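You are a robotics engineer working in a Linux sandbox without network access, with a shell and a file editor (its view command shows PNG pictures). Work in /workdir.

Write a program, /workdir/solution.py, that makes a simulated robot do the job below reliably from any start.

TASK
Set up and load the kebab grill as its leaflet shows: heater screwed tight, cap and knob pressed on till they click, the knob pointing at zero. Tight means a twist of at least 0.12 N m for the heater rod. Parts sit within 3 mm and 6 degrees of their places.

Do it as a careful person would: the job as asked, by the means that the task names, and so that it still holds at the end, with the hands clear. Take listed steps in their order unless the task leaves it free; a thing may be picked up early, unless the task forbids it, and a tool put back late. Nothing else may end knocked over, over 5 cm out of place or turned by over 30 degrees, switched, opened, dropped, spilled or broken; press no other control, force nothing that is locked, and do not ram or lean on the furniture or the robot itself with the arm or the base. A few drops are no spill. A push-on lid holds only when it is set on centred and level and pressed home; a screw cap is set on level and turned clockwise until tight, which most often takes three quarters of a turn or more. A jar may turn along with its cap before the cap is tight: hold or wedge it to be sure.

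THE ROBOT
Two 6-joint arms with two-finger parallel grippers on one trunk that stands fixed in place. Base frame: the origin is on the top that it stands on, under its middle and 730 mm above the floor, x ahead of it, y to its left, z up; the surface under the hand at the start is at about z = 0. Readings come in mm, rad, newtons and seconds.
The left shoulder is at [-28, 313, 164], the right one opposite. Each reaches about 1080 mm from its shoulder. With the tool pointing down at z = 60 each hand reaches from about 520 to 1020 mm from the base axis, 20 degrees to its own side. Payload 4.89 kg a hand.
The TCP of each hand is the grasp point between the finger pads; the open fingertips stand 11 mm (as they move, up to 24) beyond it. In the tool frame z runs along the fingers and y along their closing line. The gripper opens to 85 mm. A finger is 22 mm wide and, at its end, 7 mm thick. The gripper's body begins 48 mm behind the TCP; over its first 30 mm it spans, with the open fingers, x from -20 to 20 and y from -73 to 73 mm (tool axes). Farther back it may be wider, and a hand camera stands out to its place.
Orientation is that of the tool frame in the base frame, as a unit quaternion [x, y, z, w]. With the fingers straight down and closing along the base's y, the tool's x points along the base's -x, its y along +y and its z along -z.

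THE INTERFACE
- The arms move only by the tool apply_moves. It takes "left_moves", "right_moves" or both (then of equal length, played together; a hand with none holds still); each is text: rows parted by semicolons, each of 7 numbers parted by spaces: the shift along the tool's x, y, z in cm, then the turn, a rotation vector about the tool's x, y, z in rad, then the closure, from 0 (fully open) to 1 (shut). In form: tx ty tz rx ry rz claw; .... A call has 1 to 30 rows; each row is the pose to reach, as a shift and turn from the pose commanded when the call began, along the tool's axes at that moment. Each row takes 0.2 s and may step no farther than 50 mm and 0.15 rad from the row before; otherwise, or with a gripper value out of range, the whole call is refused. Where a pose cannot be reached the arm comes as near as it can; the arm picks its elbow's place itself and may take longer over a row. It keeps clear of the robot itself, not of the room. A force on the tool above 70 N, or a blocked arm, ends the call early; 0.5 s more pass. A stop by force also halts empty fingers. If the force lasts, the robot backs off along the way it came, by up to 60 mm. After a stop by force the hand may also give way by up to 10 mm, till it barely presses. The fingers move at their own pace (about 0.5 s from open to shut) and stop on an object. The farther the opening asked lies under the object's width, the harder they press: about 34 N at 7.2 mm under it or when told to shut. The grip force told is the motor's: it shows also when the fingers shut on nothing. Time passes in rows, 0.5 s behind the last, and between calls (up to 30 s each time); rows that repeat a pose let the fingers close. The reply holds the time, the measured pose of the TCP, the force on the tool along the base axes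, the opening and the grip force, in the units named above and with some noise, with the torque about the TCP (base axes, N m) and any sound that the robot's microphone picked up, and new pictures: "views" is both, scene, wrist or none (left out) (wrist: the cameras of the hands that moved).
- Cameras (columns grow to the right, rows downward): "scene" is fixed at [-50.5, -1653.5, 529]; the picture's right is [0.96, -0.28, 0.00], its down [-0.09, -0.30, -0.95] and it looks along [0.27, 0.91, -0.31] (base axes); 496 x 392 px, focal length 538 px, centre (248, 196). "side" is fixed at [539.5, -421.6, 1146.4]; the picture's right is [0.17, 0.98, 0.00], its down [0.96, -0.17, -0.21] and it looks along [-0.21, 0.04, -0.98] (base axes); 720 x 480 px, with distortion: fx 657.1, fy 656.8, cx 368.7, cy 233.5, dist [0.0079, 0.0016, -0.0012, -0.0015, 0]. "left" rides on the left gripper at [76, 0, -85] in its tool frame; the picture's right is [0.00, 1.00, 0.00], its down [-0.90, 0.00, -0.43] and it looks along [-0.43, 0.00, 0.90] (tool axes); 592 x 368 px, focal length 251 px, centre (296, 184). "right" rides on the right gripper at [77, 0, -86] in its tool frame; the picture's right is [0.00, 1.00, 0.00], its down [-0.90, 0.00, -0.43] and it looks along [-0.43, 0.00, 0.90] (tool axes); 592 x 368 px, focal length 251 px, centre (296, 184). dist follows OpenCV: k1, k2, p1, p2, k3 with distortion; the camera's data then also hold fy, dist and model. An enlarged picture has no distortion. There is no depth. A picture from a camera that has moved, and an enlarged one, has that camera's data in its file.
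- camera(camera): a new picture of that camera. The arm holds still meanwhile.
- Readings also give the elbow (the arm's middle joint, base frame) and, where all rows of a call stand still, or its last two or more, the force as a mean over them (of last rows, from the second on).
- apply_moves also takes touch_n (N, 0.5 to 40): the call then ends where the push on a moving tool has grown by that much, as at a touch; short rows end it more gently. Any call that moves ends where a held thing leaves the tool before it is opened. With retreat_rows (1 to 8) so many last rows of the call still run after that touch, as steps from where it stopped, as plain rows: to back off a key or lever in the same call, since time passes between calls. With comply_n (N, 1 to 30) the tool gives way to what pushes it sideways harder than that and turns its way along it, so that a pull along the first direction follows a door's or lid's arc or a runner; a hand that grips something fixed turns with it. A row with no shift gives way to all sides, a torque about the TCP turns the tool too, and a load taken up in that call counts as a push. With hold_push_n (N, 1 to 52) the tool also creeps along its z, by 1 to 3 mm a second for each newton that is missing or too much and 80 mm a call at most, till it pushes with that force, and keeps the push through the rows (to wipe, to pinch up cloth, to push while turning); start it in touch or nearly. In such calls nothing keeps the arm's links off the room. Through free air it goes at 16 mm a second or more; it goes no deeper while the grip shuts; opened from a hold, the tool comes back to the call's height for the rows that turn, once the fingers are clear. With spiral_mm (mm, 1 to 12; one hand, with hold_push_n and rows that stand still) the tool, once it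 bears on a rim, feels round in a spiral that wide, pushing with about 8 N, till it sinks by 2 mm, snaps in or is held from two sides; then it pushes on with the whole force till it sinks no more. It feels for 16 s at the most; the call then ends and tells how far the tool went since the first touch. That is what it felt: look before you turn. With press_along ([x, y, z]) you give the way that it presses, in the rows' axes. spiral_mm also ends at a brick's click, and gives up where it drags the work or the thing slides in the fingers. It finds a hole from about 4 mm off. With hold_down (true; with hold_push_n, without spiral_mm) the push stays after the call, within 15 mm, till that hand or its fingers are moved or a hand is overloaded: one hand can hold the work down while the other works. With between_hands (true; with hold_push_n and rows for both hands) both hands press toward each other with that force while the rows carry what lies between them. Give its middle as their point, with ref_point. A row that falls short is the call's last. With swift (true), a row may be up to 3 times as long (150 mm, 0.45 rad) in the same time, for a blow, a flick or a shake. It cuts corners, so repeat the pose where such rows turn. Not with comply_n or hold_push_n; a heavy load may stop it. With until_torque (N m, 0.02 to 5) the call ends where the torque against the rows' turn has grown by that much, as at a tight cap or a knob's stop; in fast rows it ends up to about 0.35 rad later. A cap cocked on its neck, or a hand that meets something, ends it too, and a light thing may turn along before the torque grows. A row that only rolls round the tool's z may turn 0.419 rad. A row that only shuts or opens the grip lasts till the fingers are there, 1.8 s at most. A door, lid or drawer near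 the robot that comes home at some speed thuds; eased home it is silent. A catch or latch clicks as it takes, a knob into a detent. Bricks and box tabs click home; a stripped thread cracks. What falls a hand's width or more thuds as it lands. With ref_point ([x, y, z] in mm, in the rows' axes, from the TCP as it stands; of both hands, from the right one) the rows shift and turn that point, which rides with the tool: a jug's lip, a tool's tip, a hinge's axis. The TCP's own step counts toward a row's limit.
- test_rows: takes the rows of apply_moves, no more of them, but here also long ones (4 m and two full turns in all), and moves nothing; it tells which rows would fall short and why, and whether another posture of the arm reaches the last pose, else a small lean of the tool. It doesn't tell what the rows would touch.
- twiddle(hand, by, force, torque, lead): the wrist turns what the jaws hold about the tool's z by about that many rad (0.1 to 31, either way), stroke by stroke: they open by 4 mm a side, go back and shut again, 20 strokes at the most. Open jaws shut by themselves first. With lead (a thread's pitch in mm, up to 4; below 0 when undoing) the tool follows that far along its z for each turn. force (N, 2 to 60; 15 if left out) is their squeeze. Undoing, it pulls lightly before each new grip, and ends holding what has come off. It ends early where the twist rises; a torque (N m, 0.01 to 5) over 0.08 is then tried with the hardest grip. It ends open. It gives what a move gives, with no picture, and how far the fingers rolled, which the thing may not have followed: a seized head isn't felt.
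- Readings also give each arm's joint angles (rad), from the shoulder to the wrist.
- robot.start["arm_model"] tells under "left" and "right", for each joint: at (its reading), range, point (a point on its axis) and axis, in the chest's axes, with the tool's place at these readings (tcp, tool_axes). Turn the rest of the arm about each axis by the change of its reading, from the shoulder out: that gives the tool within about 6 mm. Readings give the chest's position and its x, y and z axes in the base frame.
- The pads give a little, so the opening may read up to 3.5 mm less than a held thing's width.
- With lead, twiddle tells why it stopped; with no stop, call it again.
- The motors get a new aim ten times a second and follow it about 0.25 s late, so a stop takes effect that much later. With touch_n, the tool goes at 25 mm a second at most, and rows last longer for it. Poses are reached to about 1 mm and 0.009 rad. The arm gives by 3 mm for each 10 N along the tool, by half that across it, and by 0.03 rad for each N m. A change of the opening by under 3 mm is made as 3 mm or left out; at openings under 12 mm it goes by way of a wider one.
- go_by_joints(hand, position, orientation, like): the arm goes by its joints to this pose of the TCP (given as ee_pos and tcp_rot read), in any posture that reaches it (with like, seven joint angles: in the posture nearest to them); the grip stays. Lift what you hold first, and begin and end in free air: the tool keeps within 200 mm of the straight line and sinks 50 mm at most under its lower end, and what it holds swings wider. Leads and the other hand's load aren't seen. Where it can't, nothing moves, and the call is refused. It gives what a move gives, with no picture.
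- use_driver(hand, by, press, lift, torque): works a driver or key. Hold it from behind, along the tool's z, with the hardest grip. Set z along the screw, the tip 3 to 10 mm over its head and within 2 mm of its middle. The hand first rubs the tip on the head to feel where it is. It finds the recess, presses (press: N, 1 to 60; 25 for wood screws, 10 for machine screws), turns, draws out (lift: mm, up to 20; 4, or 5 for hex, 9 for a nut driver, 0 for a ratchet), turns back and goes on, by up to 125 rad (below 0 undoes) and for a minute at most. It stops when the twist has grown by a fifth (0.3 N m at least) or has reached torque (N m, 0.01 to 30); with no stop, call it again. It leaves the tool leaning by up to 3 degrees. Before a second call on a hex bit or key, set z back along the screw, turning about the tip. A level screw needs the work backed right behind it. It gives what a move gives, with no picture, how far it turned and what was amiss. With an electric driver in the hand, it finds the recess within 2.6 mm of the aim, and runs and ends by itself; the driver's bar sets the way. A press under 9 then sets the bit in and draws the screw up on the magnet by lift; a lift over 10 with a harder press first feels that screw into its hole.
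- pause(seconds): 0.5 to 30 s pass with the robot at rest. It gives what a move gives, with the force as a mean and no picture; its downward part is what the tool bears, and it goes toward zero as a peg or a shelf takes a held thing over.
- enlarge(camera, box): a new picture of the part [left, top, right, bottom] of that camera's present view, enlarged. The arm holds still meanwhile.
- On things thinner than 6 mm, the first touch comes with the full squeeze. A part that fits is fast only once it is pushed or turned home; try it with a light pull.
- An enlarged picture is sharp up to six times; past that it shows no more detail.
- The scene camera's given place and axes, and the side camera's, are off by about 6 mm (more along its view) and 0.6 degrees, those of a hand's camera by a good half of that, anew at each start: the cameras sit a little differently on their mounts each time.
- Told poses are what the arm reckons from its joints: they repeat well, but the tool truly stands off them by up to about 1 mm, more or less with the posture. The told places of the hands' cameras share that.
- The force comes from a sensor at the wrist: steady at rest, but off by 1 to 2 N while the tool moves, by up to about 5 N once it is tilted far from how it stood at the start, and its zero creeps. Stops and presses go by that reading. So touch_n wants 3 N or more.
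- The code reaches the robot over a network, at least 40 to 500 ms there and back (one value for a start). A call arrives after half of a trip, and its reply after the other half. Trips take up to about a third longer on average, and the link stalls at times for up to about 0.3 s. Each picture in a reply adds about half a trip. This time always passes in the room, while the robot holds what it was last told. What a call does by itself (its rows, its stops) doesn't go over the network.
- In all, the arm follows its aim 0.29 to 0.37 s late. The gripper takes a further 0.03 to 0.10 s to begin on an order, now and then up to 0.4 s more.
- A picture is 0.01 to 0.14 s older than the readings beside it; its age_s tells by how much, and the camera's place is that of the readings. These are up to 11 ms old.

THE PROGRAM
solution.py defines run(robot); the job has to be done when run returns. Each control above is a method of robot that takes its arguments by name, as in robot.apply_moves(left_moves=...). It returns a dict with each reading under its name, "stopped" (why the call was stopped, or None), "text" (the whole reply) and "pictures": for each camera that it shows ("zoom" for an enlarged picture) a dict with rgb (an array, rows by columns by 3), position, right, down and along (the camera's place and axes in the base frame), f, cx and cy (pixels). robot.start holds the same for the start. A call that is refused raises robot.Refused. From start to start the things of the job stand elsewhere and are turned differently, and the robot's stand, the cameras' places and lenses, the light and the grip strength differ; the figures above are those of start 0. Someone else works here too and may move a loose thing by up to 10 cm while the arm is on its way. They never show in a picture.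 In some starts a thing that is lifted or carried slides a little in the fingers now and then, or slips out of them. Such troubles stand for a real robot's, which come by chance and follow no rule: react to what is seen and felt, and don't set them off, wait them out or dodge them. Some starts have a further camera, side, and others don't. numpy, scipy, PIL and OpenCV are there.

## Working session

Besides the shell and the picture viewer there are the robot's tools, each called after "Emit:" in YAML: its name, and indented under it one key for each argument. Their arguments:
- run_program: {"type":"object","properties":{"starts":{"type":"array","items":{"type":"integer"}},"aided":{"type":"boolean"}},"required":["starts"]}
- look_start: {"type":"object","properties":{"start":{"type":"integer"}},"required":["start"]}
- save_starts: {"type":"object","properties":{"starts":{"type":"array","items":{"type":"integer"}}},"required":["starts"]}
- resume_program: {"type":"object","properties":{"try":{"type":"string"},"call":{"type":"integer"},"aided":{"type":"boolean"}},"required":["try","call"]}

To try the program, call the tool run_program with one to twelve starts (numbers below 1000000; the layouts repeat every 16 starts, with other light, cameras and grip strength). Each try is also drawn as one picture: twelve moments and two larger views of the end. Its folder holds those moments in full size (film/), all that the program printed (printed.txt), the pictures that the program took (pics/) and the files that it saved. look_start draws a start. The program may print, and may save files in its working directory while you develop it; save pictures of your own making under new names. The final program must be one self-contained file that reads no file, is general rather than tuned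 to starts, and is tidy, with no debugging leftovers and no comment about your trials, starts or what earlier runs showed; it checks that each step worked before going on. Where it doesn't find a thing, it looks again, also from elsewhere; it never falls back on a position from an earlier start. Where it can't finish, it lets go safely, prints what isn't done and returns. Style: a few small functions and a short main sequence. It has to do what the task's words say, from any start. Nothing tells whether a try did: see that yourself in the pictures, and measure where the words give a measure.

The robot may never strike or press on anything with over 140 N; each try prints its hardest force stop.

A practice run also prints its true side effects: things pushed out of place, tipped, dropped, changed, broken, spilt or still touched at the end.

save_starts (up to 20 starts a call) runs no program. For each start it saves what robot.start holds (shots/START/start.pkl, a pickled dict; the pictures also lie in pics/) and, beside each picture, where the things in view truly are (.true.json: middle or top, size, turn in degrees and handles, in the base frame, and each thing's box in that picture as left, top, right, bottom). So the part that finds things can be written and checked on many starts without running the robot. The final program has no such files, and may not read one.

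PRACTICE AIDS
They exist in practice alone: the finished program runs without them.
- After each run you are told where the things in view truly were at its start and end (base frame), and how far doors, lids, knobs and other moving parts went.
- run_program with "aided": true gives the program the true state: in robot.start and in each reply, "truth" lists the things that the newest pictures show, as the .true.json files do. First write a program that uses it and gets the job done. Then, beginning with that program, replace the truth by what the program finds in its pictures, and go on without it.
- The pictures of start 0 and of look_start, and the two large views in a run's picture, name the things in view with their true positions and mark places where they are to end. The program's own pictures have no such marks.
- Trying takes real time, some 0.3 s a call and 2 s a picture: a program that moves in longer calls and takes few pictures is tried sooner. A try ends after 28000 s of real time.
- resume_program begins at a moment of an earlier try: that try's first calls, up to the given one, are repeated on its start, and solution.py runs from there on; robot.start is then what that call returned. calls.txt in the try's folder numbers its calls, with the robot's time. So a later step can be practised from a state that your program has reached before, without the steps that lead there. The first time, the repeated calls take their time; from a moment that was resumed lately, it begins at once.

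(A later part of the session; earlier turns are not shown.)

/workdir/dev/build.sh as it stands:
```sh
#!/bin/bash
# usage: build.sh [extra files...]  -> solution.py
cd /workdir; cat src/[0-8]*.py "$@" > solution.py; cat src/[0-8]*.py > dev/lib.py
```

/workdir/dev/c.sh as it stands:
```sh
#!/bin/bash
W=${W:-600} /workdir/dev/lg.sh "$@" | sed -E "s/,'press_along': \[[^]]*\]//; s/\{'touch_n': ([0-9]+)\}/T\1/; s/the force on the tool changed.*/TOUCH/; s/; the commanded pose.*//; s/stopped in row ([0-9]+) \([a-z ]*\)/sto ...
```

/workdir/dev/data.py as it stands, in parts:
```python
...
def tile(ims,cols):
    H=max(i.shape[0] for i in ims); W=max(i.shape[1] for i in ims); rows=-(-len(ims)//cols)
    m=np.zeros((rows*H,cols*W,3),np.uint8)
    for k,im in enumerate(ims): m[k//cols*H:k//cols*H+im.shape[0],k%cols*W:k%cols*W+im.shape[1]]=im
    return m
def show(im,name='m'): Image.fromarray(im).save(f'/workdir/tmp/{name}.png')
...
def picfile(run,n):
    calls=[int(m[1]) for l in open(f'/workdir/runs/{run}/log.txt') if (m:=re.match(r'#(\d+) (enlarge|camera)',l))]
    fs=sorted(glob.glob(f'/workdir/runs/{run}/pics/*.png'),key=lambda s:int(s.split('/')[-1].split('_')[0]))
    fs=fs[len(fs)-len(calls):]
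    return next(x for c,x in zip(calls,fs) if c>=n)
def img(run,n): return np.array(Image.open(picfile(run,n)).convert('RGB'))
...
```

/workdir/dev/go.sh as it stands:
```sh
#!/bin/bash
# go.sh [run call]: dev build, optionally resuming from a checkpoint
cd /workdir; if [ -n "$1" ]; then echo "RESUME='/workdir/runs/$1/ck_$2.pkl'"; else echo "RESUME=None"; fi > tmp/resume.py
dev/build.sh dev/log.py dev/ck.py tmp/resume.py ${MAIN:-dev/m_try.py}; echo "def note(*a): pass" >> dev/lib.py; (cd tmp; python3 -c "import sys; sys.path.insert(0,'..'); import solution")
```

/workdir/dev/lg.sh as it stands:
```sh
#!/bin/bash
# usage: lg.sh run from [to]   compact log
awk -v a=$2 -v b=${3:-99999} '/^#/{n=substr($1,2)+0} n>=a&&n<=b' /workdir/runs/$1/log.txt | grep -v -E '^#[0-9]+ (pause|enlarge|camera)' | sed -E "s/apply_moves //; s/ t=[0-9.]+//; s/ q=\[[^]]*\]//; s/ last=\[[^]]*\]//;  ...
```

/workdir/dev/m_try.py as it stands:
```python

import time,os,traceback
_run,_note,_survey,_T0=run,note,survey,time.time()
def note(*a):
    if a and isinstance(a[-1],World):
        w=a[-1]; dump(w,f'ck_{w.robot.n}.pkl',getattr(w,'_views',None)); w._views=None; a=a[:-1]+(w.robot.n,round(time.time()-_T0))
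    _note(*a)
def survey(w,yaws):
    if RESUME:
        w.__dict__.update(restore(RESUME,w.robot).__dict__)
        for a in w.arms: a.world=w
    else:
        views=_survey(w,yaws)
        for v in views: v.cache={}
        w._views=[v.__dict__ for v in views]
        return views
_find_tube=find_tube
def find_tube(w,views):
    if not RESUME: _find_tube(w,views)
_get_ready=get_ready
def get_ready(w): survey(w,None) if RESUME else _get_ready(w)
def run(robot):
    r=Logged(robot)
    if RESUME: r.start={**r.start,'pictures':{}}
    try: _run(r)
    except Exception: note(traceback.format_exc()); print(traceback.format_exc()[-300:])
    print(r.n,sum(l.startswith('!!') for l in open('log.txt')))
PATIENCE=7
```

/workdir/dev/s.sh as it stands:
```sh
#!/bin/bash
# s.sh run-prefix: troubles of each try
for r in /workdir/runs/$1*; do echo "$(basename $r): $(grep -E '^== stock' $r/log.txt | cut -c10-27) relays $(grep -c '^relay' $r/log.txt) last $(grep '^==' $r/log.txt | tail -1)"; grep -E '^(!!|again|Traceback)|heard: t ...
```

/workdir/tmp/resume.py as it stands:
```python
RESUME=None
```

```bash
cd /workdir; C=130 W=2600 dev/c.sh 049_start128 490 520 | grep -v twist; echo; C=130 W=1800 dev/c.sh 049_start133 172 193 | grep -v twist
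```

```text
#490 right  rows=5 p=[214.8,-21.8,115.5] F=[-2.0,-0.3,0.1] M=[0.05,-0.27,-0.01] o=52.1 g=29.9
#491 right  rows=30 p=[296.3,-459.5,308.6] F=[-2.5,2.0,-0.1] M=[-0.28,-0.35,-0.11] o=52.1 g=29.5
#492 right  rows=8 p=[295.7,-460.8,128.6] F=[-1.9,0.8,0.3] M=[-0.13,-0.27,-0.07] o=52.1 g=29.9
  hand 0.43 [-0.94,-0.31,-0.03] [0.04,-0.13,0.01] * 0.43 [-0.78,-0.31,-0.28] [0.01,-0.06,-0.03] 
line_up cup grill 0.26 [-0.43,1.88,0.0]
#495 right T8 rows=3 p=[295.2,-459.5,111.6] F=[-2.4,0.6,0.3] M=[-0.1,-0.34,-0.09] o=52.1 g=29.8
#496 right T8 rows=1 p=[294.0,-460.0,111.6] F=[-1.7,0.4,0.2] M=[-0.06,-0.25,-0.06] o=52.1 g=29.7
#497 right T8 rows=1 p=[295.3,-459.6,112.4] F=[-2.8,0.2,-0.2] M=[-0.03,-0.4,-0.1] o=52.1 g=30.0
#498 right T3 rows=11 p=[295.6,-459.6,106.6] F=[-2.2,1.2,0.1] M=[-0.15,-0.3,-0.09] o=52.1 g=29.1 | stop5: TOUCH
gap 26.62
#499 right {'hold_push_n': 8,'spiral_mm': 4} rows=2 p=[294.1,-461.5,96.5] F=[-1.7,0.0,1.9] M=[-0.02,-0.22,-0.06] o=52.1 g=29.5 | t
depth [-0.82,-1.65,16.52]
again: the cup does not go down
#500 right T10 rows=7 p=[294.0,-461.4,127.4] F=[-2.1,0.5,-0.7] M=[-0.06,-0.31,-0.09] o=52.1 g=29.7
  hand 0.29 [-1.3,0.32,-0.12] [-0.04,-0.36,0.01]  0.42 [0.73,-0.06,-0.55] [-0.58,-6.88,0.18] *
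line_up cup grill 0.24 [0.08,-0.0,0.0]
#503 right T8 rows=3 p=[295.6,-458.3,112.4] F=[-1.8,0.4,0.4] M=[-0.07,-0.27,-0.04] o=52.1 g=29.7
#504 right T8 rows=1 p=[294.9,-457.8,110.9] F=[-2.0,-0.1,-0.2] M=[0.0,-0.29,-0.03] o=52.1 g=29.9
#505 right T8 rows=1 p=[295.9,-458.4,111.8] F=[-1.7,0.4,-0.6] M=[-0.05,-0.25,-0.04] o=52.1 g=29.2
  hand 0.42 [0.02,-0.16,0.0] [-0.09,-0.01,0.02] * 0.42 [0.02,-0.18,-0.04] [-0.28,0.1,0.12] 
line_up cup grill 0.26 [0.06,0.32,0.0]
#508 right T8 rows=1 p=[295.4,-457.0,111.7] F=[-1.7,-0.3,-0.6] M=[0.04,-0.25,-0.04] o=52.1 g=29.0
#509 right T8 rows=1 p=[295.1,-458.0,111.4] F=[-1.7,-0.2,-0.7] M=[0.03,-0.25,-0.04] o=52.1 g=29.2
#510 right T8 rows=1 p=[295.5,-456.9,111.5] F=[-1.8,0.1,-0.2] M=[-0.02,-0.27,-0.03] o=52.1 g=29.6
#511 right T3 rows=11 p=[295.4,-457.0,106.2] F=[-1.7,0.3,0.4] M=[-0.04,-0.24,-0.03] o=52.1 g=29.3 | stop5: TOUCH
gap 26.55
#512 right {'hold_push_n': 8,'spiral_mm': 4} rows=2 p=[295.9,-458.3,95.6] F=[-1.1,-0.3,2.9] M=[0.0,-0.11,-0.02] o=52.1 g=29.8 | th
depth [0.61,-0.72,15.95]
again: the cup does not go down
#513 right T10 rows=7 p=[295.4,-457.9,127.1] F=[-1.6,0.5,-0.4] M=[-0.06,-0.22,-0.05] o=52.1 g=29.7
  hand 0.37 [-0.57,0.48,-0.09] [-0.01,-0.46,-0.01] * 0.42 [0.31,0.18,-0.01] [-0.38,-2.89,-0.25] 
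line_up cup grill 0.26 [-0.17,-0.63,0.0]
#516 right T8 rows=3 p=[295.6,-459.0,111.6] F=[-1.8,0.3,0.0] M=[-0.06,-0.28,-0.04] o=52.1 g=29.4
#517 right T3 rows=11 p=[295.7,-459.1,105.3] F=[-2.3,0.3,0.5] M=[-0.05,-0.35,-0.04] o=52.1 g=29.5 | stop5: TOUCH
gap 25.77
#518 right {'hold_push_n': 8,'spiral_mm': 4} rows=2 p=[295.4,-459.4,96.6] F=[-1.9,0.2,1.5] M=[-0.08,-0.25,-0.02] o=52.1 g=29.0 | t
depth [0.01,-0.66,17.07]
again: the cup does not go down
#519 right T10 rows=7 p=[295.1,-459.4,127.2] F=[-2.4,0.1,-0.4] M=[0.0,-0.35,-0.05] o=52.1 g=29.2
!! 519 the cup does not go down
== cup 2 519 1254
#520 right  rows=8 p=[387.0,-515.8,218.0] F=[0.1,-1.0,0.9] M=[0.22,0.03,-0.02] o=52.1 g=28.9

#172 left  rows=19 p=[325.9,-226.1,118.9] F=[1.9,-1.9,1.1] M=[0.07,0.31,0.29] o=62.4 g=0.0
check tube 0.32 [0.04,-0.22,0.0]
#175 left T6 rows=12 p=[323.0,-224.4,63.8] F=[1.5,-2.2,0.6] M=[0.13,0.23,0.31] o=62.4 g=0.2
#176 left T4 rows=11 p=[321.1,-219.6,43.6] F=[2.1,-2.3,0.9] M=[0.12,0.29,0.31] o=62.4 g=0.1
#177 left  rows=1 p=[321.2,-219.6,43.7] F=[1.9,-2.4,1.2] M=[0.1,0.28,0.32] o=51.2 g=0.1
#178 left  rows=1 p=[321.2,-219.6,43.7] F=[1.8,-2.5,1.1] M=[0.12,0.27,0.3] o=48.4 g=0.1
#179 left  rows=1 p=[321.1,-219.6,43.7] F=[1.8,-2.4,1.4] M=[0.1,0.29,0.3] o=46.8 g=37.8
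#180 left T10 rows=3 p=[321.0,-219.6,54.7] F=[1.7,-2.2,-0.8] M=[0.13,0.31,0.28] o=46.8 g=37.3
#181 left  rows=5 p=[321.0,-219.4,118.9] F=[1.6,-2.2,-0.4] M=[0.09,0.29,0.26] o=46.8 g=37.8
#182 left  rows=22 p=[370.0,-388.7,456.5] F=[3.4,3.1,-1.9] M=[-0.39,0.23,-0.43] o=46.8 g=37.2
#183 left  rows=6 p=[368.5,-389.5,343.6] F=[3.4,3.7,-1.4] M=[-0.34,0.23,-0.42] o=46.8 g=37.7
  hand 0.24 [-1.83,0.73,-0.07] [0.03,0.26,-0.0] * 0.25 [-1.91,1.25,-0.0] [-0.04,1.18,0.05] 
line_up tube grill 0.01 [-0.0,-0.11,0.0]
again: the tube or its seat does not show
#186 left T10 rows=7 p=[368.4,-389.5,345.2] F=[3.1,3.3,-1.5] M=[-0.34,0.2,-0.38] o=46.8 g=37.6
  hand 0.24 [-1.82,0.64,-0.07] [0.03,0.34,-0.0] * 0.24 [-1.83,0.75,-0.15] [-0.07,0.41,-0.16] 
line_up tube grill 0.01 [-0.07,-0.17,0.0]
again: the tube or its seat does not show
#189 left T10 rows=7 p=[368.4,-389.5,345.2] F=[3.2,3.5,-1.6] M=[-0.37,0.2,-0.4] o=46.8 g=37.2
  hand 0.24 [-1.85,0.72,-0.08] [-0.01,0.38,-0.01] * 0.24 [-1.74,0.81,-0.3] [-0.14,0.36,-0.14] 
line_up tube grill 0.01 [0.13,0.12,0.0]
again: the tube or its seat does not show
#192 left T10 rows=7 p=[368.4,-389.5,345.2] F=[3.3,3.7,-1.4] M=[-0.36,0.21,-0.39] o=46.8 g=36.6
!! 192 the tube or its seat does not show
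== tube 1 192 712
#193 left  rows=4 p=[368.8,-389.6,395.4] F=[3.4,3.2,-2.0] M=[-0.37,0.21,-0.42] o=46.8 g=37.4
```

```bash
cd /workdir; grep -E "^#(499|512|518) " runs/049_start128/log.txt | sed 's/.*| //' | cut -c1-330; cd dev; cat > _a.py <<'E'
from data import *
show(tile([img('049_start128',494),img('049_start128',507),img('049_start133',185),img('049_start128',515)],2))
E
python3 _a.py
```

```text
the right tool went since the first touch: [-1.8, -1.9, -9.6] / stopped in row 2 (right hand): it sank and bears again, or is held from two sides; the commanded pose is now the measured one
the right tool went since the first touch: [-0.2, -0.9, -10.2] / stopped in row 2 (right hand): it sank and bears again, or is held from two sides; the commanded pose is now the measured one
the right tool went since the first touch: [-0.3, -0.5, -8.8] / stopped in row 2 (right hand): it sank and bears again, or is held from two sides; the commanded pose is now the measured one
```

View /workdir/tmp/m.png

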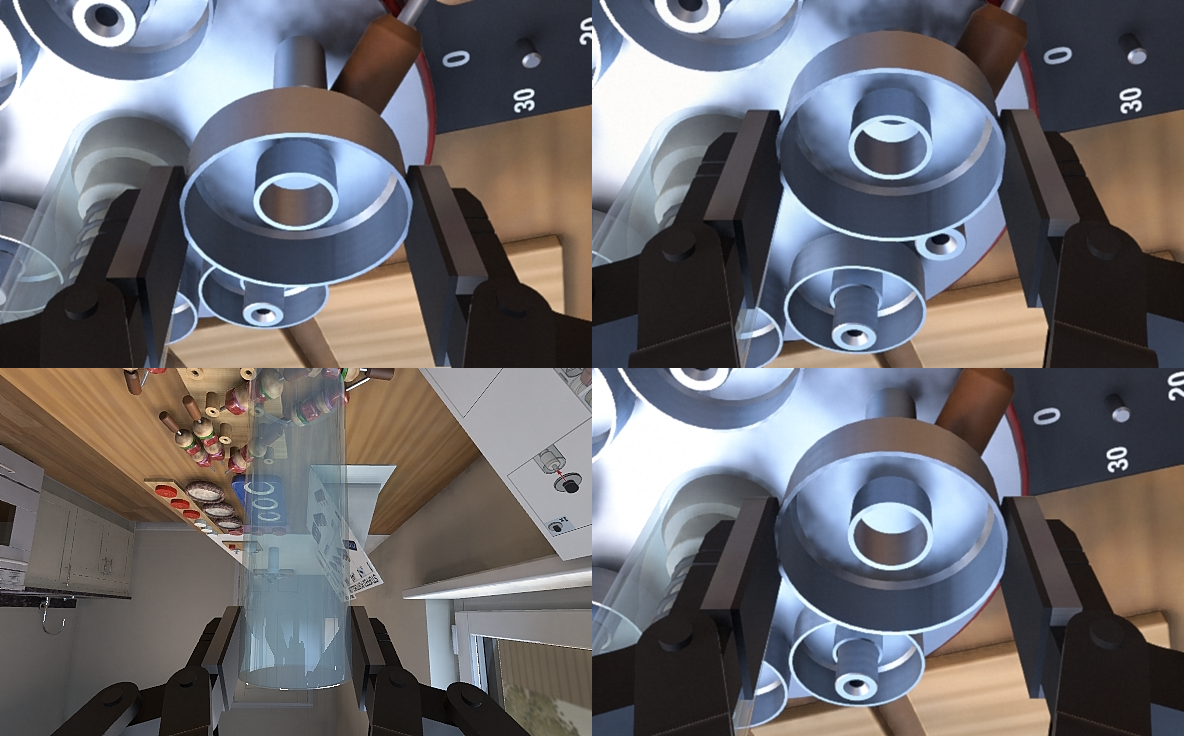

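```bash
cd /workdir; sed -i 's/^PATIENCE=7/PATIENCE=9/' dev/m_try.py; dev/go.sh; cp -r src tmp/src_1500
```

```text
(no output)
```

Emit:
run_program:
  starts: [145,152,144,130,131,134]

```text
start 145: the program ran to its end; ended at 1885 s after 902 calls; force stops 0; side effects: none; picture: runs/051_start145/film.png
truly, at the start (base frame, mm): grill base middle [356.0, 7.0, 38.0], turned -90.0 degrees; drip cup middle [245.0, 162.0, 19.0], turned 90.0 degrees; lamb skewer middle [167.0, -260.0, 15.0], turned -24.0 degrees; drip cup middle [321.0, 163.0, 19.0], turned 90.0 degrees; lamb skewer middle [212.0, -437.0, 15.0], turned -59.0 degrees; drip cup middle [339.0, 379.0, 19.0], turned -158.0 degrees; lamb skewer middle [401.0, -158.0, 15.0], turned -39.0 degrees; drip cup middle [347.0, 485.0, 9.0], turned 110.0 degrees; lamb skewer middle [415.0, -388.0, 15.0], turned 141.0 degrees; drip cup middle [244.0, 305.0, 19.0], turned 90.0 degrees; lamb skewer middle [173.0, -8.0, 15.0], turned 149.0 degrees; drip cup middle [330.0, 236.0, 19.0], turned -86.0 degrees; lamb skewer middle [467.0, -197.0, 15.0], turned -48.0 degrees; drip cup middle [218.0, 400.0, 19.0], turned -134.0 degrees; lamb skewer middle [163.0, -121.0, 15.0], turned -53.0 degrees; drip cup middle [111.0, 289.0, 9.0], turned -179.0 degrees
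truly, at the end (base frame, mm): grill base middle [357.0, 6.0, 38.0], turned -91.0 degrees; drip cup middle [457.0, 33.0, 59.0], turned -148.0 degrees; lamb skewer middle [324.0, 38.0, 139.0], turned -3.0 degrees; drip cup middle [457.0, -24.0, 59.0], turned -92.0 degrees; lamb skewer middle [360.0, -67.0, 139.0], turned -167.0 degrees; drip cup middle [419.0, 74.0, 59.0], turned 29.0 degrees; lamb skewer middle [457.0, 29.0, 139.0], turned 137.0 degrees; drip cup middle [362.0, 74.0, 59.0], turned -11.0 degrees; lamb skewer middle [319.0, -25.0, 139.0], turned 105.0 degrees; drip cup middle [360.0, -62.0, 59.0], turned 45.0 degrees; lamb skewer middle [462.0, -24.0, 139.0], turned 105.0 degrees; drip cup middle [416.0, -62.0, 59.0], turned 0.0 degrees; lamb skewer middle [421.0, 77.0, 139.0], turned 103.0 degrees; drip cup middle [321.0, 36.0, 59.0], turned 80.0 degrees; lamb skewer middle [419.0, -67.0, 139.0], turned 59.0 degrees; drip cup middle [321.0, -22.0, 59.0], turned 81.0 degrees
The grill is set up and loaded.
902 0

start 152: the program ran to its end; ended at 2615 s after 1073 calls; force stops 0; side effects: none; picture: runs/051_start152/film.png
truly, at the start (base frame, mm): grill base middle [292.0, -445.0, 38.0], turned -90.0 degrees; drip cup middle [103.0, -239.0, 9.0], turned 168.0 degrees; lamb skewer middle [389.0, -619.0, 15.0], turned 105.0 degrees; drip cup middle [277.0, -281.0, 19.0], turned 131.0 degrees; lamb skewer middle [322.0, -673.0, 21.0], turned 94.0 degrees; drip cup middle [180.0, -184.0, 19.0], turned 87.0 degrees; lamb skewer middle [122.0, -681.0, 15.0], turned 160.0 degrees; drip cup middle [263.0, -204.0, 19.0], turned 90.0 degrees; lamb skewer middle [318.0, -609.0, 21.0], turned -90.0 degrees; drip cup middle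 [47.0, -129.0, 9.0], turned -80.0 degrees; lamb skewer middle [351.0, -770.0, 15.0], turned -10.0 degrees; drip cup middle [262.0, -78.0, 19.0], turned 152.0 degrees; lamb skewer middle [228.0, -773.0, 42.0], turned 145.0 degrees; drip cup middle [187.0, -61.0, 19.0], turned 90.0 degrees; lamb skewer middle [104.0, -539.0, 15.0], turned 81.0 degrees; drip cup middle [367.0, 36.0, 9.0], turned -140.0 degrees
truly, at the end (base frame, mm): grill base middle [308.0, -420.0, 38.0], turned -112.0 degrees; drip cup middle [338.0, -506.0, 59.0], turned 98.0 degrees; lamb skewer middle [339.0, -355.0, 139.0], turned 8.0 degrees; drip cup middle [412.0, -431.0, 59.0], turned 81.0 degrees; lamb skewer middle [339.0, -502.0, 139.0], turned 53.0 degrees; drip cup middle [389.0, -379.0, 59.0], turned 97.0 degrees; lamb skewer middle [412.0, -427.0, 139.0], turned 8.0 degrees; drip cup middle [390.0, -484.0, 59.0], turned -98.0 degrees; lamb skewer middle [288.0, -482.0, 139.0], turned -107.0 degrees; drip cup middle [285.0, -380.0, 59.0], turned -37.0 degrees; lamb skewer middle [267.0, -430.0, 139.0], turned 68.0 degrees; drip cup middle [337.0, -358.0, 59.0], turned 44.0 degrees; lamb skewer middle [387.0, -377.0, 139.0], turned -42.0 degrees; drip cup middle [286.0, -485.0, 59.0], turned 37.0 degrees; lamb skewer middle [287.0, -377.0, 139.0], turned 37.0 degrees; drip cup middle [264.0, -433.0, 59.0], turned 73.0 degrees
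The grill is set up and loaded.
1073 2

start 144: the program ran to its end; ended at 2533 s after 1069 calls; force stops 0; side effects: none; picture: runs/051_start144/film.png
truly, at the start (base frame, mm): grill base middle [333.0, -430.0, 38.0], turned -92.0 degrees; drip cup middle [240.0, -243.0, 19.0], turned 90.0 degrees; lamb skewer middle [145.0, -753.0, 17.0], turned 135.0 degrees; drip cup middle [481.0, 47.0, 9.0], turned 11.0 degrees; lamb skewer middle [357.0, -692.0, 16.0], turned -149.0 degrees; drip cup middle [41.0, -205.0, 9.0], turned 142.0 degrees; lamb skewer middle [225.0, -494.0, 35.0], turned -116.0 degrees; drip cup middle [320.0, -188.0, 19.0], turned -97.0 degrees; lamb skewer middle [254.0, -531.0, 40.0], turned 6.0 degrees; drip cup middle [240.0, -100.0, 19.0], turned 90.0 degrees; lamb skewer middle [168.0, -674.0, 22.0], turned 126.0 degrees; drip cup middle [316.0, -101.0, 19.0], turned 90.0 degrees; lamb skewer middle [473.0, -596.0, 15.0], turned -34.0 degrees; drip cup middle [155.0, -206.0, 9.0], turned 5.0 degrees; lamb skewer middle [143.0, -564.0, 15.0], turned 25.0 degrees; drip cup middle [218.0, -24.0, 19.0], turned -119.0 degrees
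truly, at the end (base frame, mm): grill base middle [334.0, -428.0, 38.0], turned -93.0 degrees; drip cup middle [433.0, -462.0, 59.0], turned 59.0 degrees; lamb skewer middle [338.0, -494.0, 139.0], turned 12.0 degrees; drip cup middle [299.0, -399.0, 59.0], turned -80.0 degrees; lamb skewer middle [394.0, -497.0, 139.0], turned 148.0 degrees; drip cup middle [341.0, -361.0, 59.0], turned -138.0 degrees; lamb skewer middle [297.0, -459.0, 139.0], turned 119.0 degrees; drip cup middle [435.0, -406.0, 59.0], turned -172.0 degrees; lamb skewer middle [300.0, -395.0, 139.0], turned -81.0 degrees; drip cup middle [335.0, -497.0, 59.0], turned 164.0 degrees; lamb skewer middle [342.0, -364.0, 139.0], turned -24.0 degrees; drip cup middle [398.0, -364.0, 59.0], turned -15.0 degrees; lamb skewer middle [402.0, -362.0, 139.0], turned 142.0 degrees; drip cup middle [391.0, -500.0, 59.0], turned 152.0 degrees; lamb skewer middle [434.0, -459.0, 139.0], turned 146.0 degrees; drip cup middle [297.0, -455.0, 59.0], turned -14.0 degrees
The grill is set up and loaded.
1069 2

start 130: the program ran to its end; ended at 2256 s after 1014 calls; force stops 0; side effects: none; picture: runs/051_start130/film.png
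truly, at the start (base frame, mm): grill base middle [343.0, -395.0, 38.0], turned -90.0 degrees; drip cup middle [527.0, -42.0, 9.0], turned -68.0 degrees; lamb skewer middle [403.0, -654.0, 15.0], turned -58.0 degrees; drip cup middle [318.0, -211.0, 19.0], turned 171.0 degrees; lamb skewer middle [352.0, -853.0, 15.0], turned 175.0 degrees; drip cup middle [163.0, -201.0, 9.0], turned -67.0 degrees; lamb skewer middle [227.0, -607.0, 29.0], turned 75.0 degrees; drip cup middle [73.0, -84.0, 9.0], turned 143.0 degrees; lamb skewer middle [148.0, -593.0, 15.0], turned -30.0 degrees; drip cup middle [237.0, -82.0, 19.0], turned 90.0 degrees; lamb skewer middle [401.0, -609.0, 15.0], turned -71.0 degrees; drip cup middle [444.0, 95.0, 9.0], turned 4.0 degrees; lamb skewer middle [153.0, -752.0, 15.0], turned -143.0 degrees; drip cup middle [181.0, 15.0, 14.0], turned 4.0 degrees; lamb skewer middle [163.0, -819.0, 15.0], turned 59.0 degrees; drip cup middle [313.0, -11.0, 19.0], turned 90.0 degrees
truly, at the end (base frame, mm): grill base middle [344.0, -394.0, 38.0], turned -90.0 degrees; drip cup middle [404.0, -326.0, 59.0], turned 142.0 degrees; lamb skewer middle [348.0, -330.0, 139.0], turned -129.0 degrees; drip cup middle [445.0, -423.0, 59.0], turned 81.0 degrees; lamb skewer middle [312.0, -364.0, 139.0], turned -7.0 degrees; drip cup middle [444.0, -365.0, 59.0], turned -65.0 degrees; lamb skewer middle [407.0, -459.0, 139.0], turned 43.0 degrees; drip cup middle [348.0, -325.0, 59.0], turned 0.0 degrees; lamb skewer middle [448.0, -363.0, 139.0], turned -149.0 degrees; drip cup middle [405.0, -462.0, 59.0], turned -148.0 degrees; lamb skewer middle [405.0, -325.0, 139.0], turned -129.0 degrees; drip cup middle [308.0, -366.0, 59.0], turned -149.0 degrees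; lamb skewer middle [346.0, -459.0, 139.0], turned 29.0 degrees; drip cup middle [309.0, -423.0, 59.0], turned 18.0 degrees; lamb skewer middle [313.0, -421.0, 139.0], turned -30.0 degrees; drip cup middle [348.0, -462.0, 59.0], turned 136.0 degrees
The grill is set up and loaded.
1014 1

start 131: the program ran to its end; ended at 2357 s after 1061 calls; force stops 0; side effects: none; picture: runs/051_start131/film.png
truly, at the start (base frame, mm): grill base middle [342.0, -495.0, 38.0], turned -90.0 degrees; drip cup middle [237.0, -325.0, 19.0], turned 90.0 degrees; lamb skewer middle [165.0, -597.0, 16.0], turned 65.0 degrees; drip cup middle [313.0, -325.0, 19.0], turned 90.0 degrees; lamb skewer middle [482.0, -733.0, 15.0], turned -18.0 degrees; drip cup middle [94.0, -279.0, 9.0], turned -2.0 degrees; lamb skewer middle [153.0, -748.0, 15.0], turned -66.0 degrees; drip cup middle [328.0, -233.0, 19.0], turned -152.0 degrees; lamb skewer middle [307.0, -764.0, 25.0], turned -91.0 degrees; drip cup middle [227.0, -196.0, 19.0], turned -97.0 degrees; lamb skewer middle [200.0, -936.0, 16.0], turned 121.0 degrees; drip cup middle [62.0, -164.0, 9.0], turned -47.0 degrees; lamb skewer middle [373.0, -709.0, 21.0], turned -96.0 degrees; drip cup middle [307.0, -119.0, 19.0], turned -96.0 degrees; lamb skewer middle [166.0, -539.0, 15.0], turned -111.0 degrees; drip cup middle [403.0, -16.0, 9.0], turned 111.0 degrees
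truly, at the end (base frame, mm): grill base middle [344.0, -482.0, 38.0], turned -112.0 degrees; drip cup middle [448.0, -493.0, 59.0], turned 70.0 degrees; lamb skewer middle [425.0, -549.0, 139.0], turned 128.0 degrees; drip cup middle [428.0, -546.0, 59.0], turned -64.0 degrees; lamb skewer middle [370.0, -423.0, 139.0], turned -116.0 degrees; drip cup middle [374.0, -420.0, 59.0], turned 34.0 degrees; lamb skewer middle [322.0, -551.0, 139.0], turned -8.0 degrees; drip cup middle [375.0, -568.0, 59.0], turned -12.0 degrees; lamb skewer middle [375.0, -572.0, 139.0], turned 142.0 degrees; drip cup middle [427.0, -442.0, 59.0], turned -114.0 degrees; lamb skewer middle [303.0, -492.0, 139.0], turned -8.0 degrees; drip cup middle [321.0, -442.0, 59.0], turned 35.0 degrees; lamb skewer middle [429.0, -445.0, 139.0], turned 9.0 degrees; drip cup middle [323.0, -548.0, 59.0], turned -22.0 degrees; lamb skewer middle [449.0, -489.0, 139.0], turned 7.0 degrees; drip cup middle [300.0, -495.0, 59.0], turned -168.0 degrees
The grill is set up and loaded.
1061 1

start 134: the program ran to its end; ended at 2341 s after 1060 calls; force stops 0; side effects: none; picture: runs/051_start134/film.png
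truly, at the start (base frame, mm): grill base middle [343.0, -145.0, 38.0], turned -90.0 degrees; drip cup middle [122.0, 48.0, 9.0], turned -44.0 degrees; lamb skewer middle [395.0, -484.0, 15.0], turned -43.0 degrees; drip cup middle [150.0, -79.0, 9.0], turned 180.0 degrees; lamb skewer middle [159.0, -282.0, 15.0], turned 107.0 degrees; drip cup middle [330.0, 320.0, 9.0], turned 6.0 degrees; lamb skewer middle [278.0, -584.0, 24.0], turned -138.0 degrees; drip cup middle [297.0, 138.0, 19.0], turned -32.0 degrees; lamb skewer middle [160.0, -173.0, 15.0], turned -19.0 degrees; drip cup middle [289.0, 235.0, 19.0], turned -76.0 degrees; lamb skewer middle [276.0, -258.0, 41.0], turned 142.0 degrees; drip cup middle [102.0, 146.0, 9.0], turned 72.0 degrees; lamb skewer middle [426.0, -345.0, 15.0], turned 159.0 degrees; drip cup middle [113.0, 266.0, 9.0], turned 48.0 degrees; lamb skewer middle [330.0, -468.0, 25.0], turned 113.0 degrees; drip cup middle [481.0, 305.0, 9.0], turned -66.0 degrees
truly, at the end (base frame, mm): grill base middle [342.0, -143.0, 38.0], turned -91.0 degrees; drip cup middle [404.0, -75.0, 59.0], turned 92.0 degrees; lamb skewer middle [400.0, -216.0, 139.0], turned -38.0 degrees; drip cup middle [443.0, -117.0, 59.0], turned 134.0 degrees; lamb skewer middle [350.0, -72.0, 139.0], turned 89.0 degrees; drip cup middle [345.0, -211.0, 59.0], turned -39.0 degrees; lamb skewer middle [347.0, -214.0, 139.0], turned 95.0 degrees; drip cup middle [441.0, -173.0, 59.0], turned 74.0 degrees; lamb skewer middle [443.0, -170.0, 139.0], turned 103.0 degrees; drip cup middle [401.0, -212.0, 59.0], turned -90.0 degrees; lamb skewer middle [307.0, -174.0, 139.0], turned 89.0 degrees; drip cup middle [347.0, -75.0, 59.0], turned -129.0 degrees;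 lamb skewer middle [446.0, -113.0, 139.0], turned 179.0 degrees; drip cup middle [305.0, -171.0, 59.0], turned -60.0 degrees; lamb skewer middle [311.0, -114.0, 139.0], turned 104.0 degrees; drip cup middle [306.0, -114.0, 59.0], turned -105.0 degrees
The grill is set up and loaded.
1060 1
```

```bash
cd /workdir; dev/s.sh 051; grep -h "^inspect?" runs/051*/log.txt | sed -E 's/\.[0-9]+,/,/g' | cut -c1-110 | head -30
```

```text
051_start130: [1, 1, 1, 8, 1, 8] relays 8 last == knob 0 1011 2019
again: cup does not go down;776 skewer is not in hand;

051_start131: [1, 1, 1, 8, 1, 8] relays 7 last == knob 0 1058 2205
295 cup is not in hand;

051_start134: [1, 1, 1, 8, 1, 8] relays 11 last == knob 0 1057 2102
691 skewer is not in hand;

051_start144: [1, 1, 1, 8, 1, 8] relays 14 last == knob 0 1066 2218
130 no free place for skewer;332 cup is not in hand;

051_start145: [1, 1, 1, 8, 1, 8] relays 5 last == knob 0 899 1777

051_start152: [1, 1, 1, 8, 1, 8] relays 8 last == knob 0 1070 2241
480 cup is not in hand;874 a skewer is not where it was seen;

inspect? tube [540, -122, 0.32] 0.33 [539, -122, 0.0] 0.48
inspect? skewer [170, -770, 14.06] 0.25 [169, -772, 14.6] 0.4
inspect? tube [569, -203, 0.07] 0.44 [568, -204, 0.0] 0.64
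inspect? cup [301, -314, 10.18] 0.72 [298, -313, 10.0] 0.84
inspect? tube [258, 21, 13.03] 0.4 [258, 20, 10.0] 0.47
inspect? skewer [76, -132, 23.55] 0.38 [76, -131, 14.6] 0.48
inspect? tube [543, -146, 0.55] 0.3 [542, -146, 0.0] 0.49
inspect? cup [261, -206, 11.23] 0.74 [260, -206, 10.0] 0.89
inspect? tube [434, 318, 9.13] 0.39 [434, 316, 10.0] 0.44
inspect? tube [346, -164, 7.58] 0.38 [347, -166, 10.0] 0.49
inspect? cup [445, 10, 6.99] 0.76 [444, 10, 0.0] 0.82
inspect? skewer [254, -669, 34.1] 0.26 [255, -669, 34.86] 0.38
```

```bash
cd /workdir/dev; ls ../runs/051_start152/film | tail -4; cat > _a.py <<'E'
from data import *
ims=[]
for r in sorted(glob.glob('/workdir/runs/051*')+glob.glob('/workdir/runs/049_start1[24]*')):
    fs=sorted(glob.glob(r+'/pics/*.png'),key=lambda s:int(s.split('/')[-1].split('_')[0]))
    if len(fs)<100: continue
    im=np.array(Image.open(fs[-1]).convert('RGB').resize((394,245))); cv2.putText(im,r[-3:],(4,18),0,0.6,(0,255,0),2); ims.append(im)
show(tile(ims,3))
E
python3 _a.py
```

```text
08_1507s.png
09_1862s.png
10_2178s.png
11_2615s.png
```

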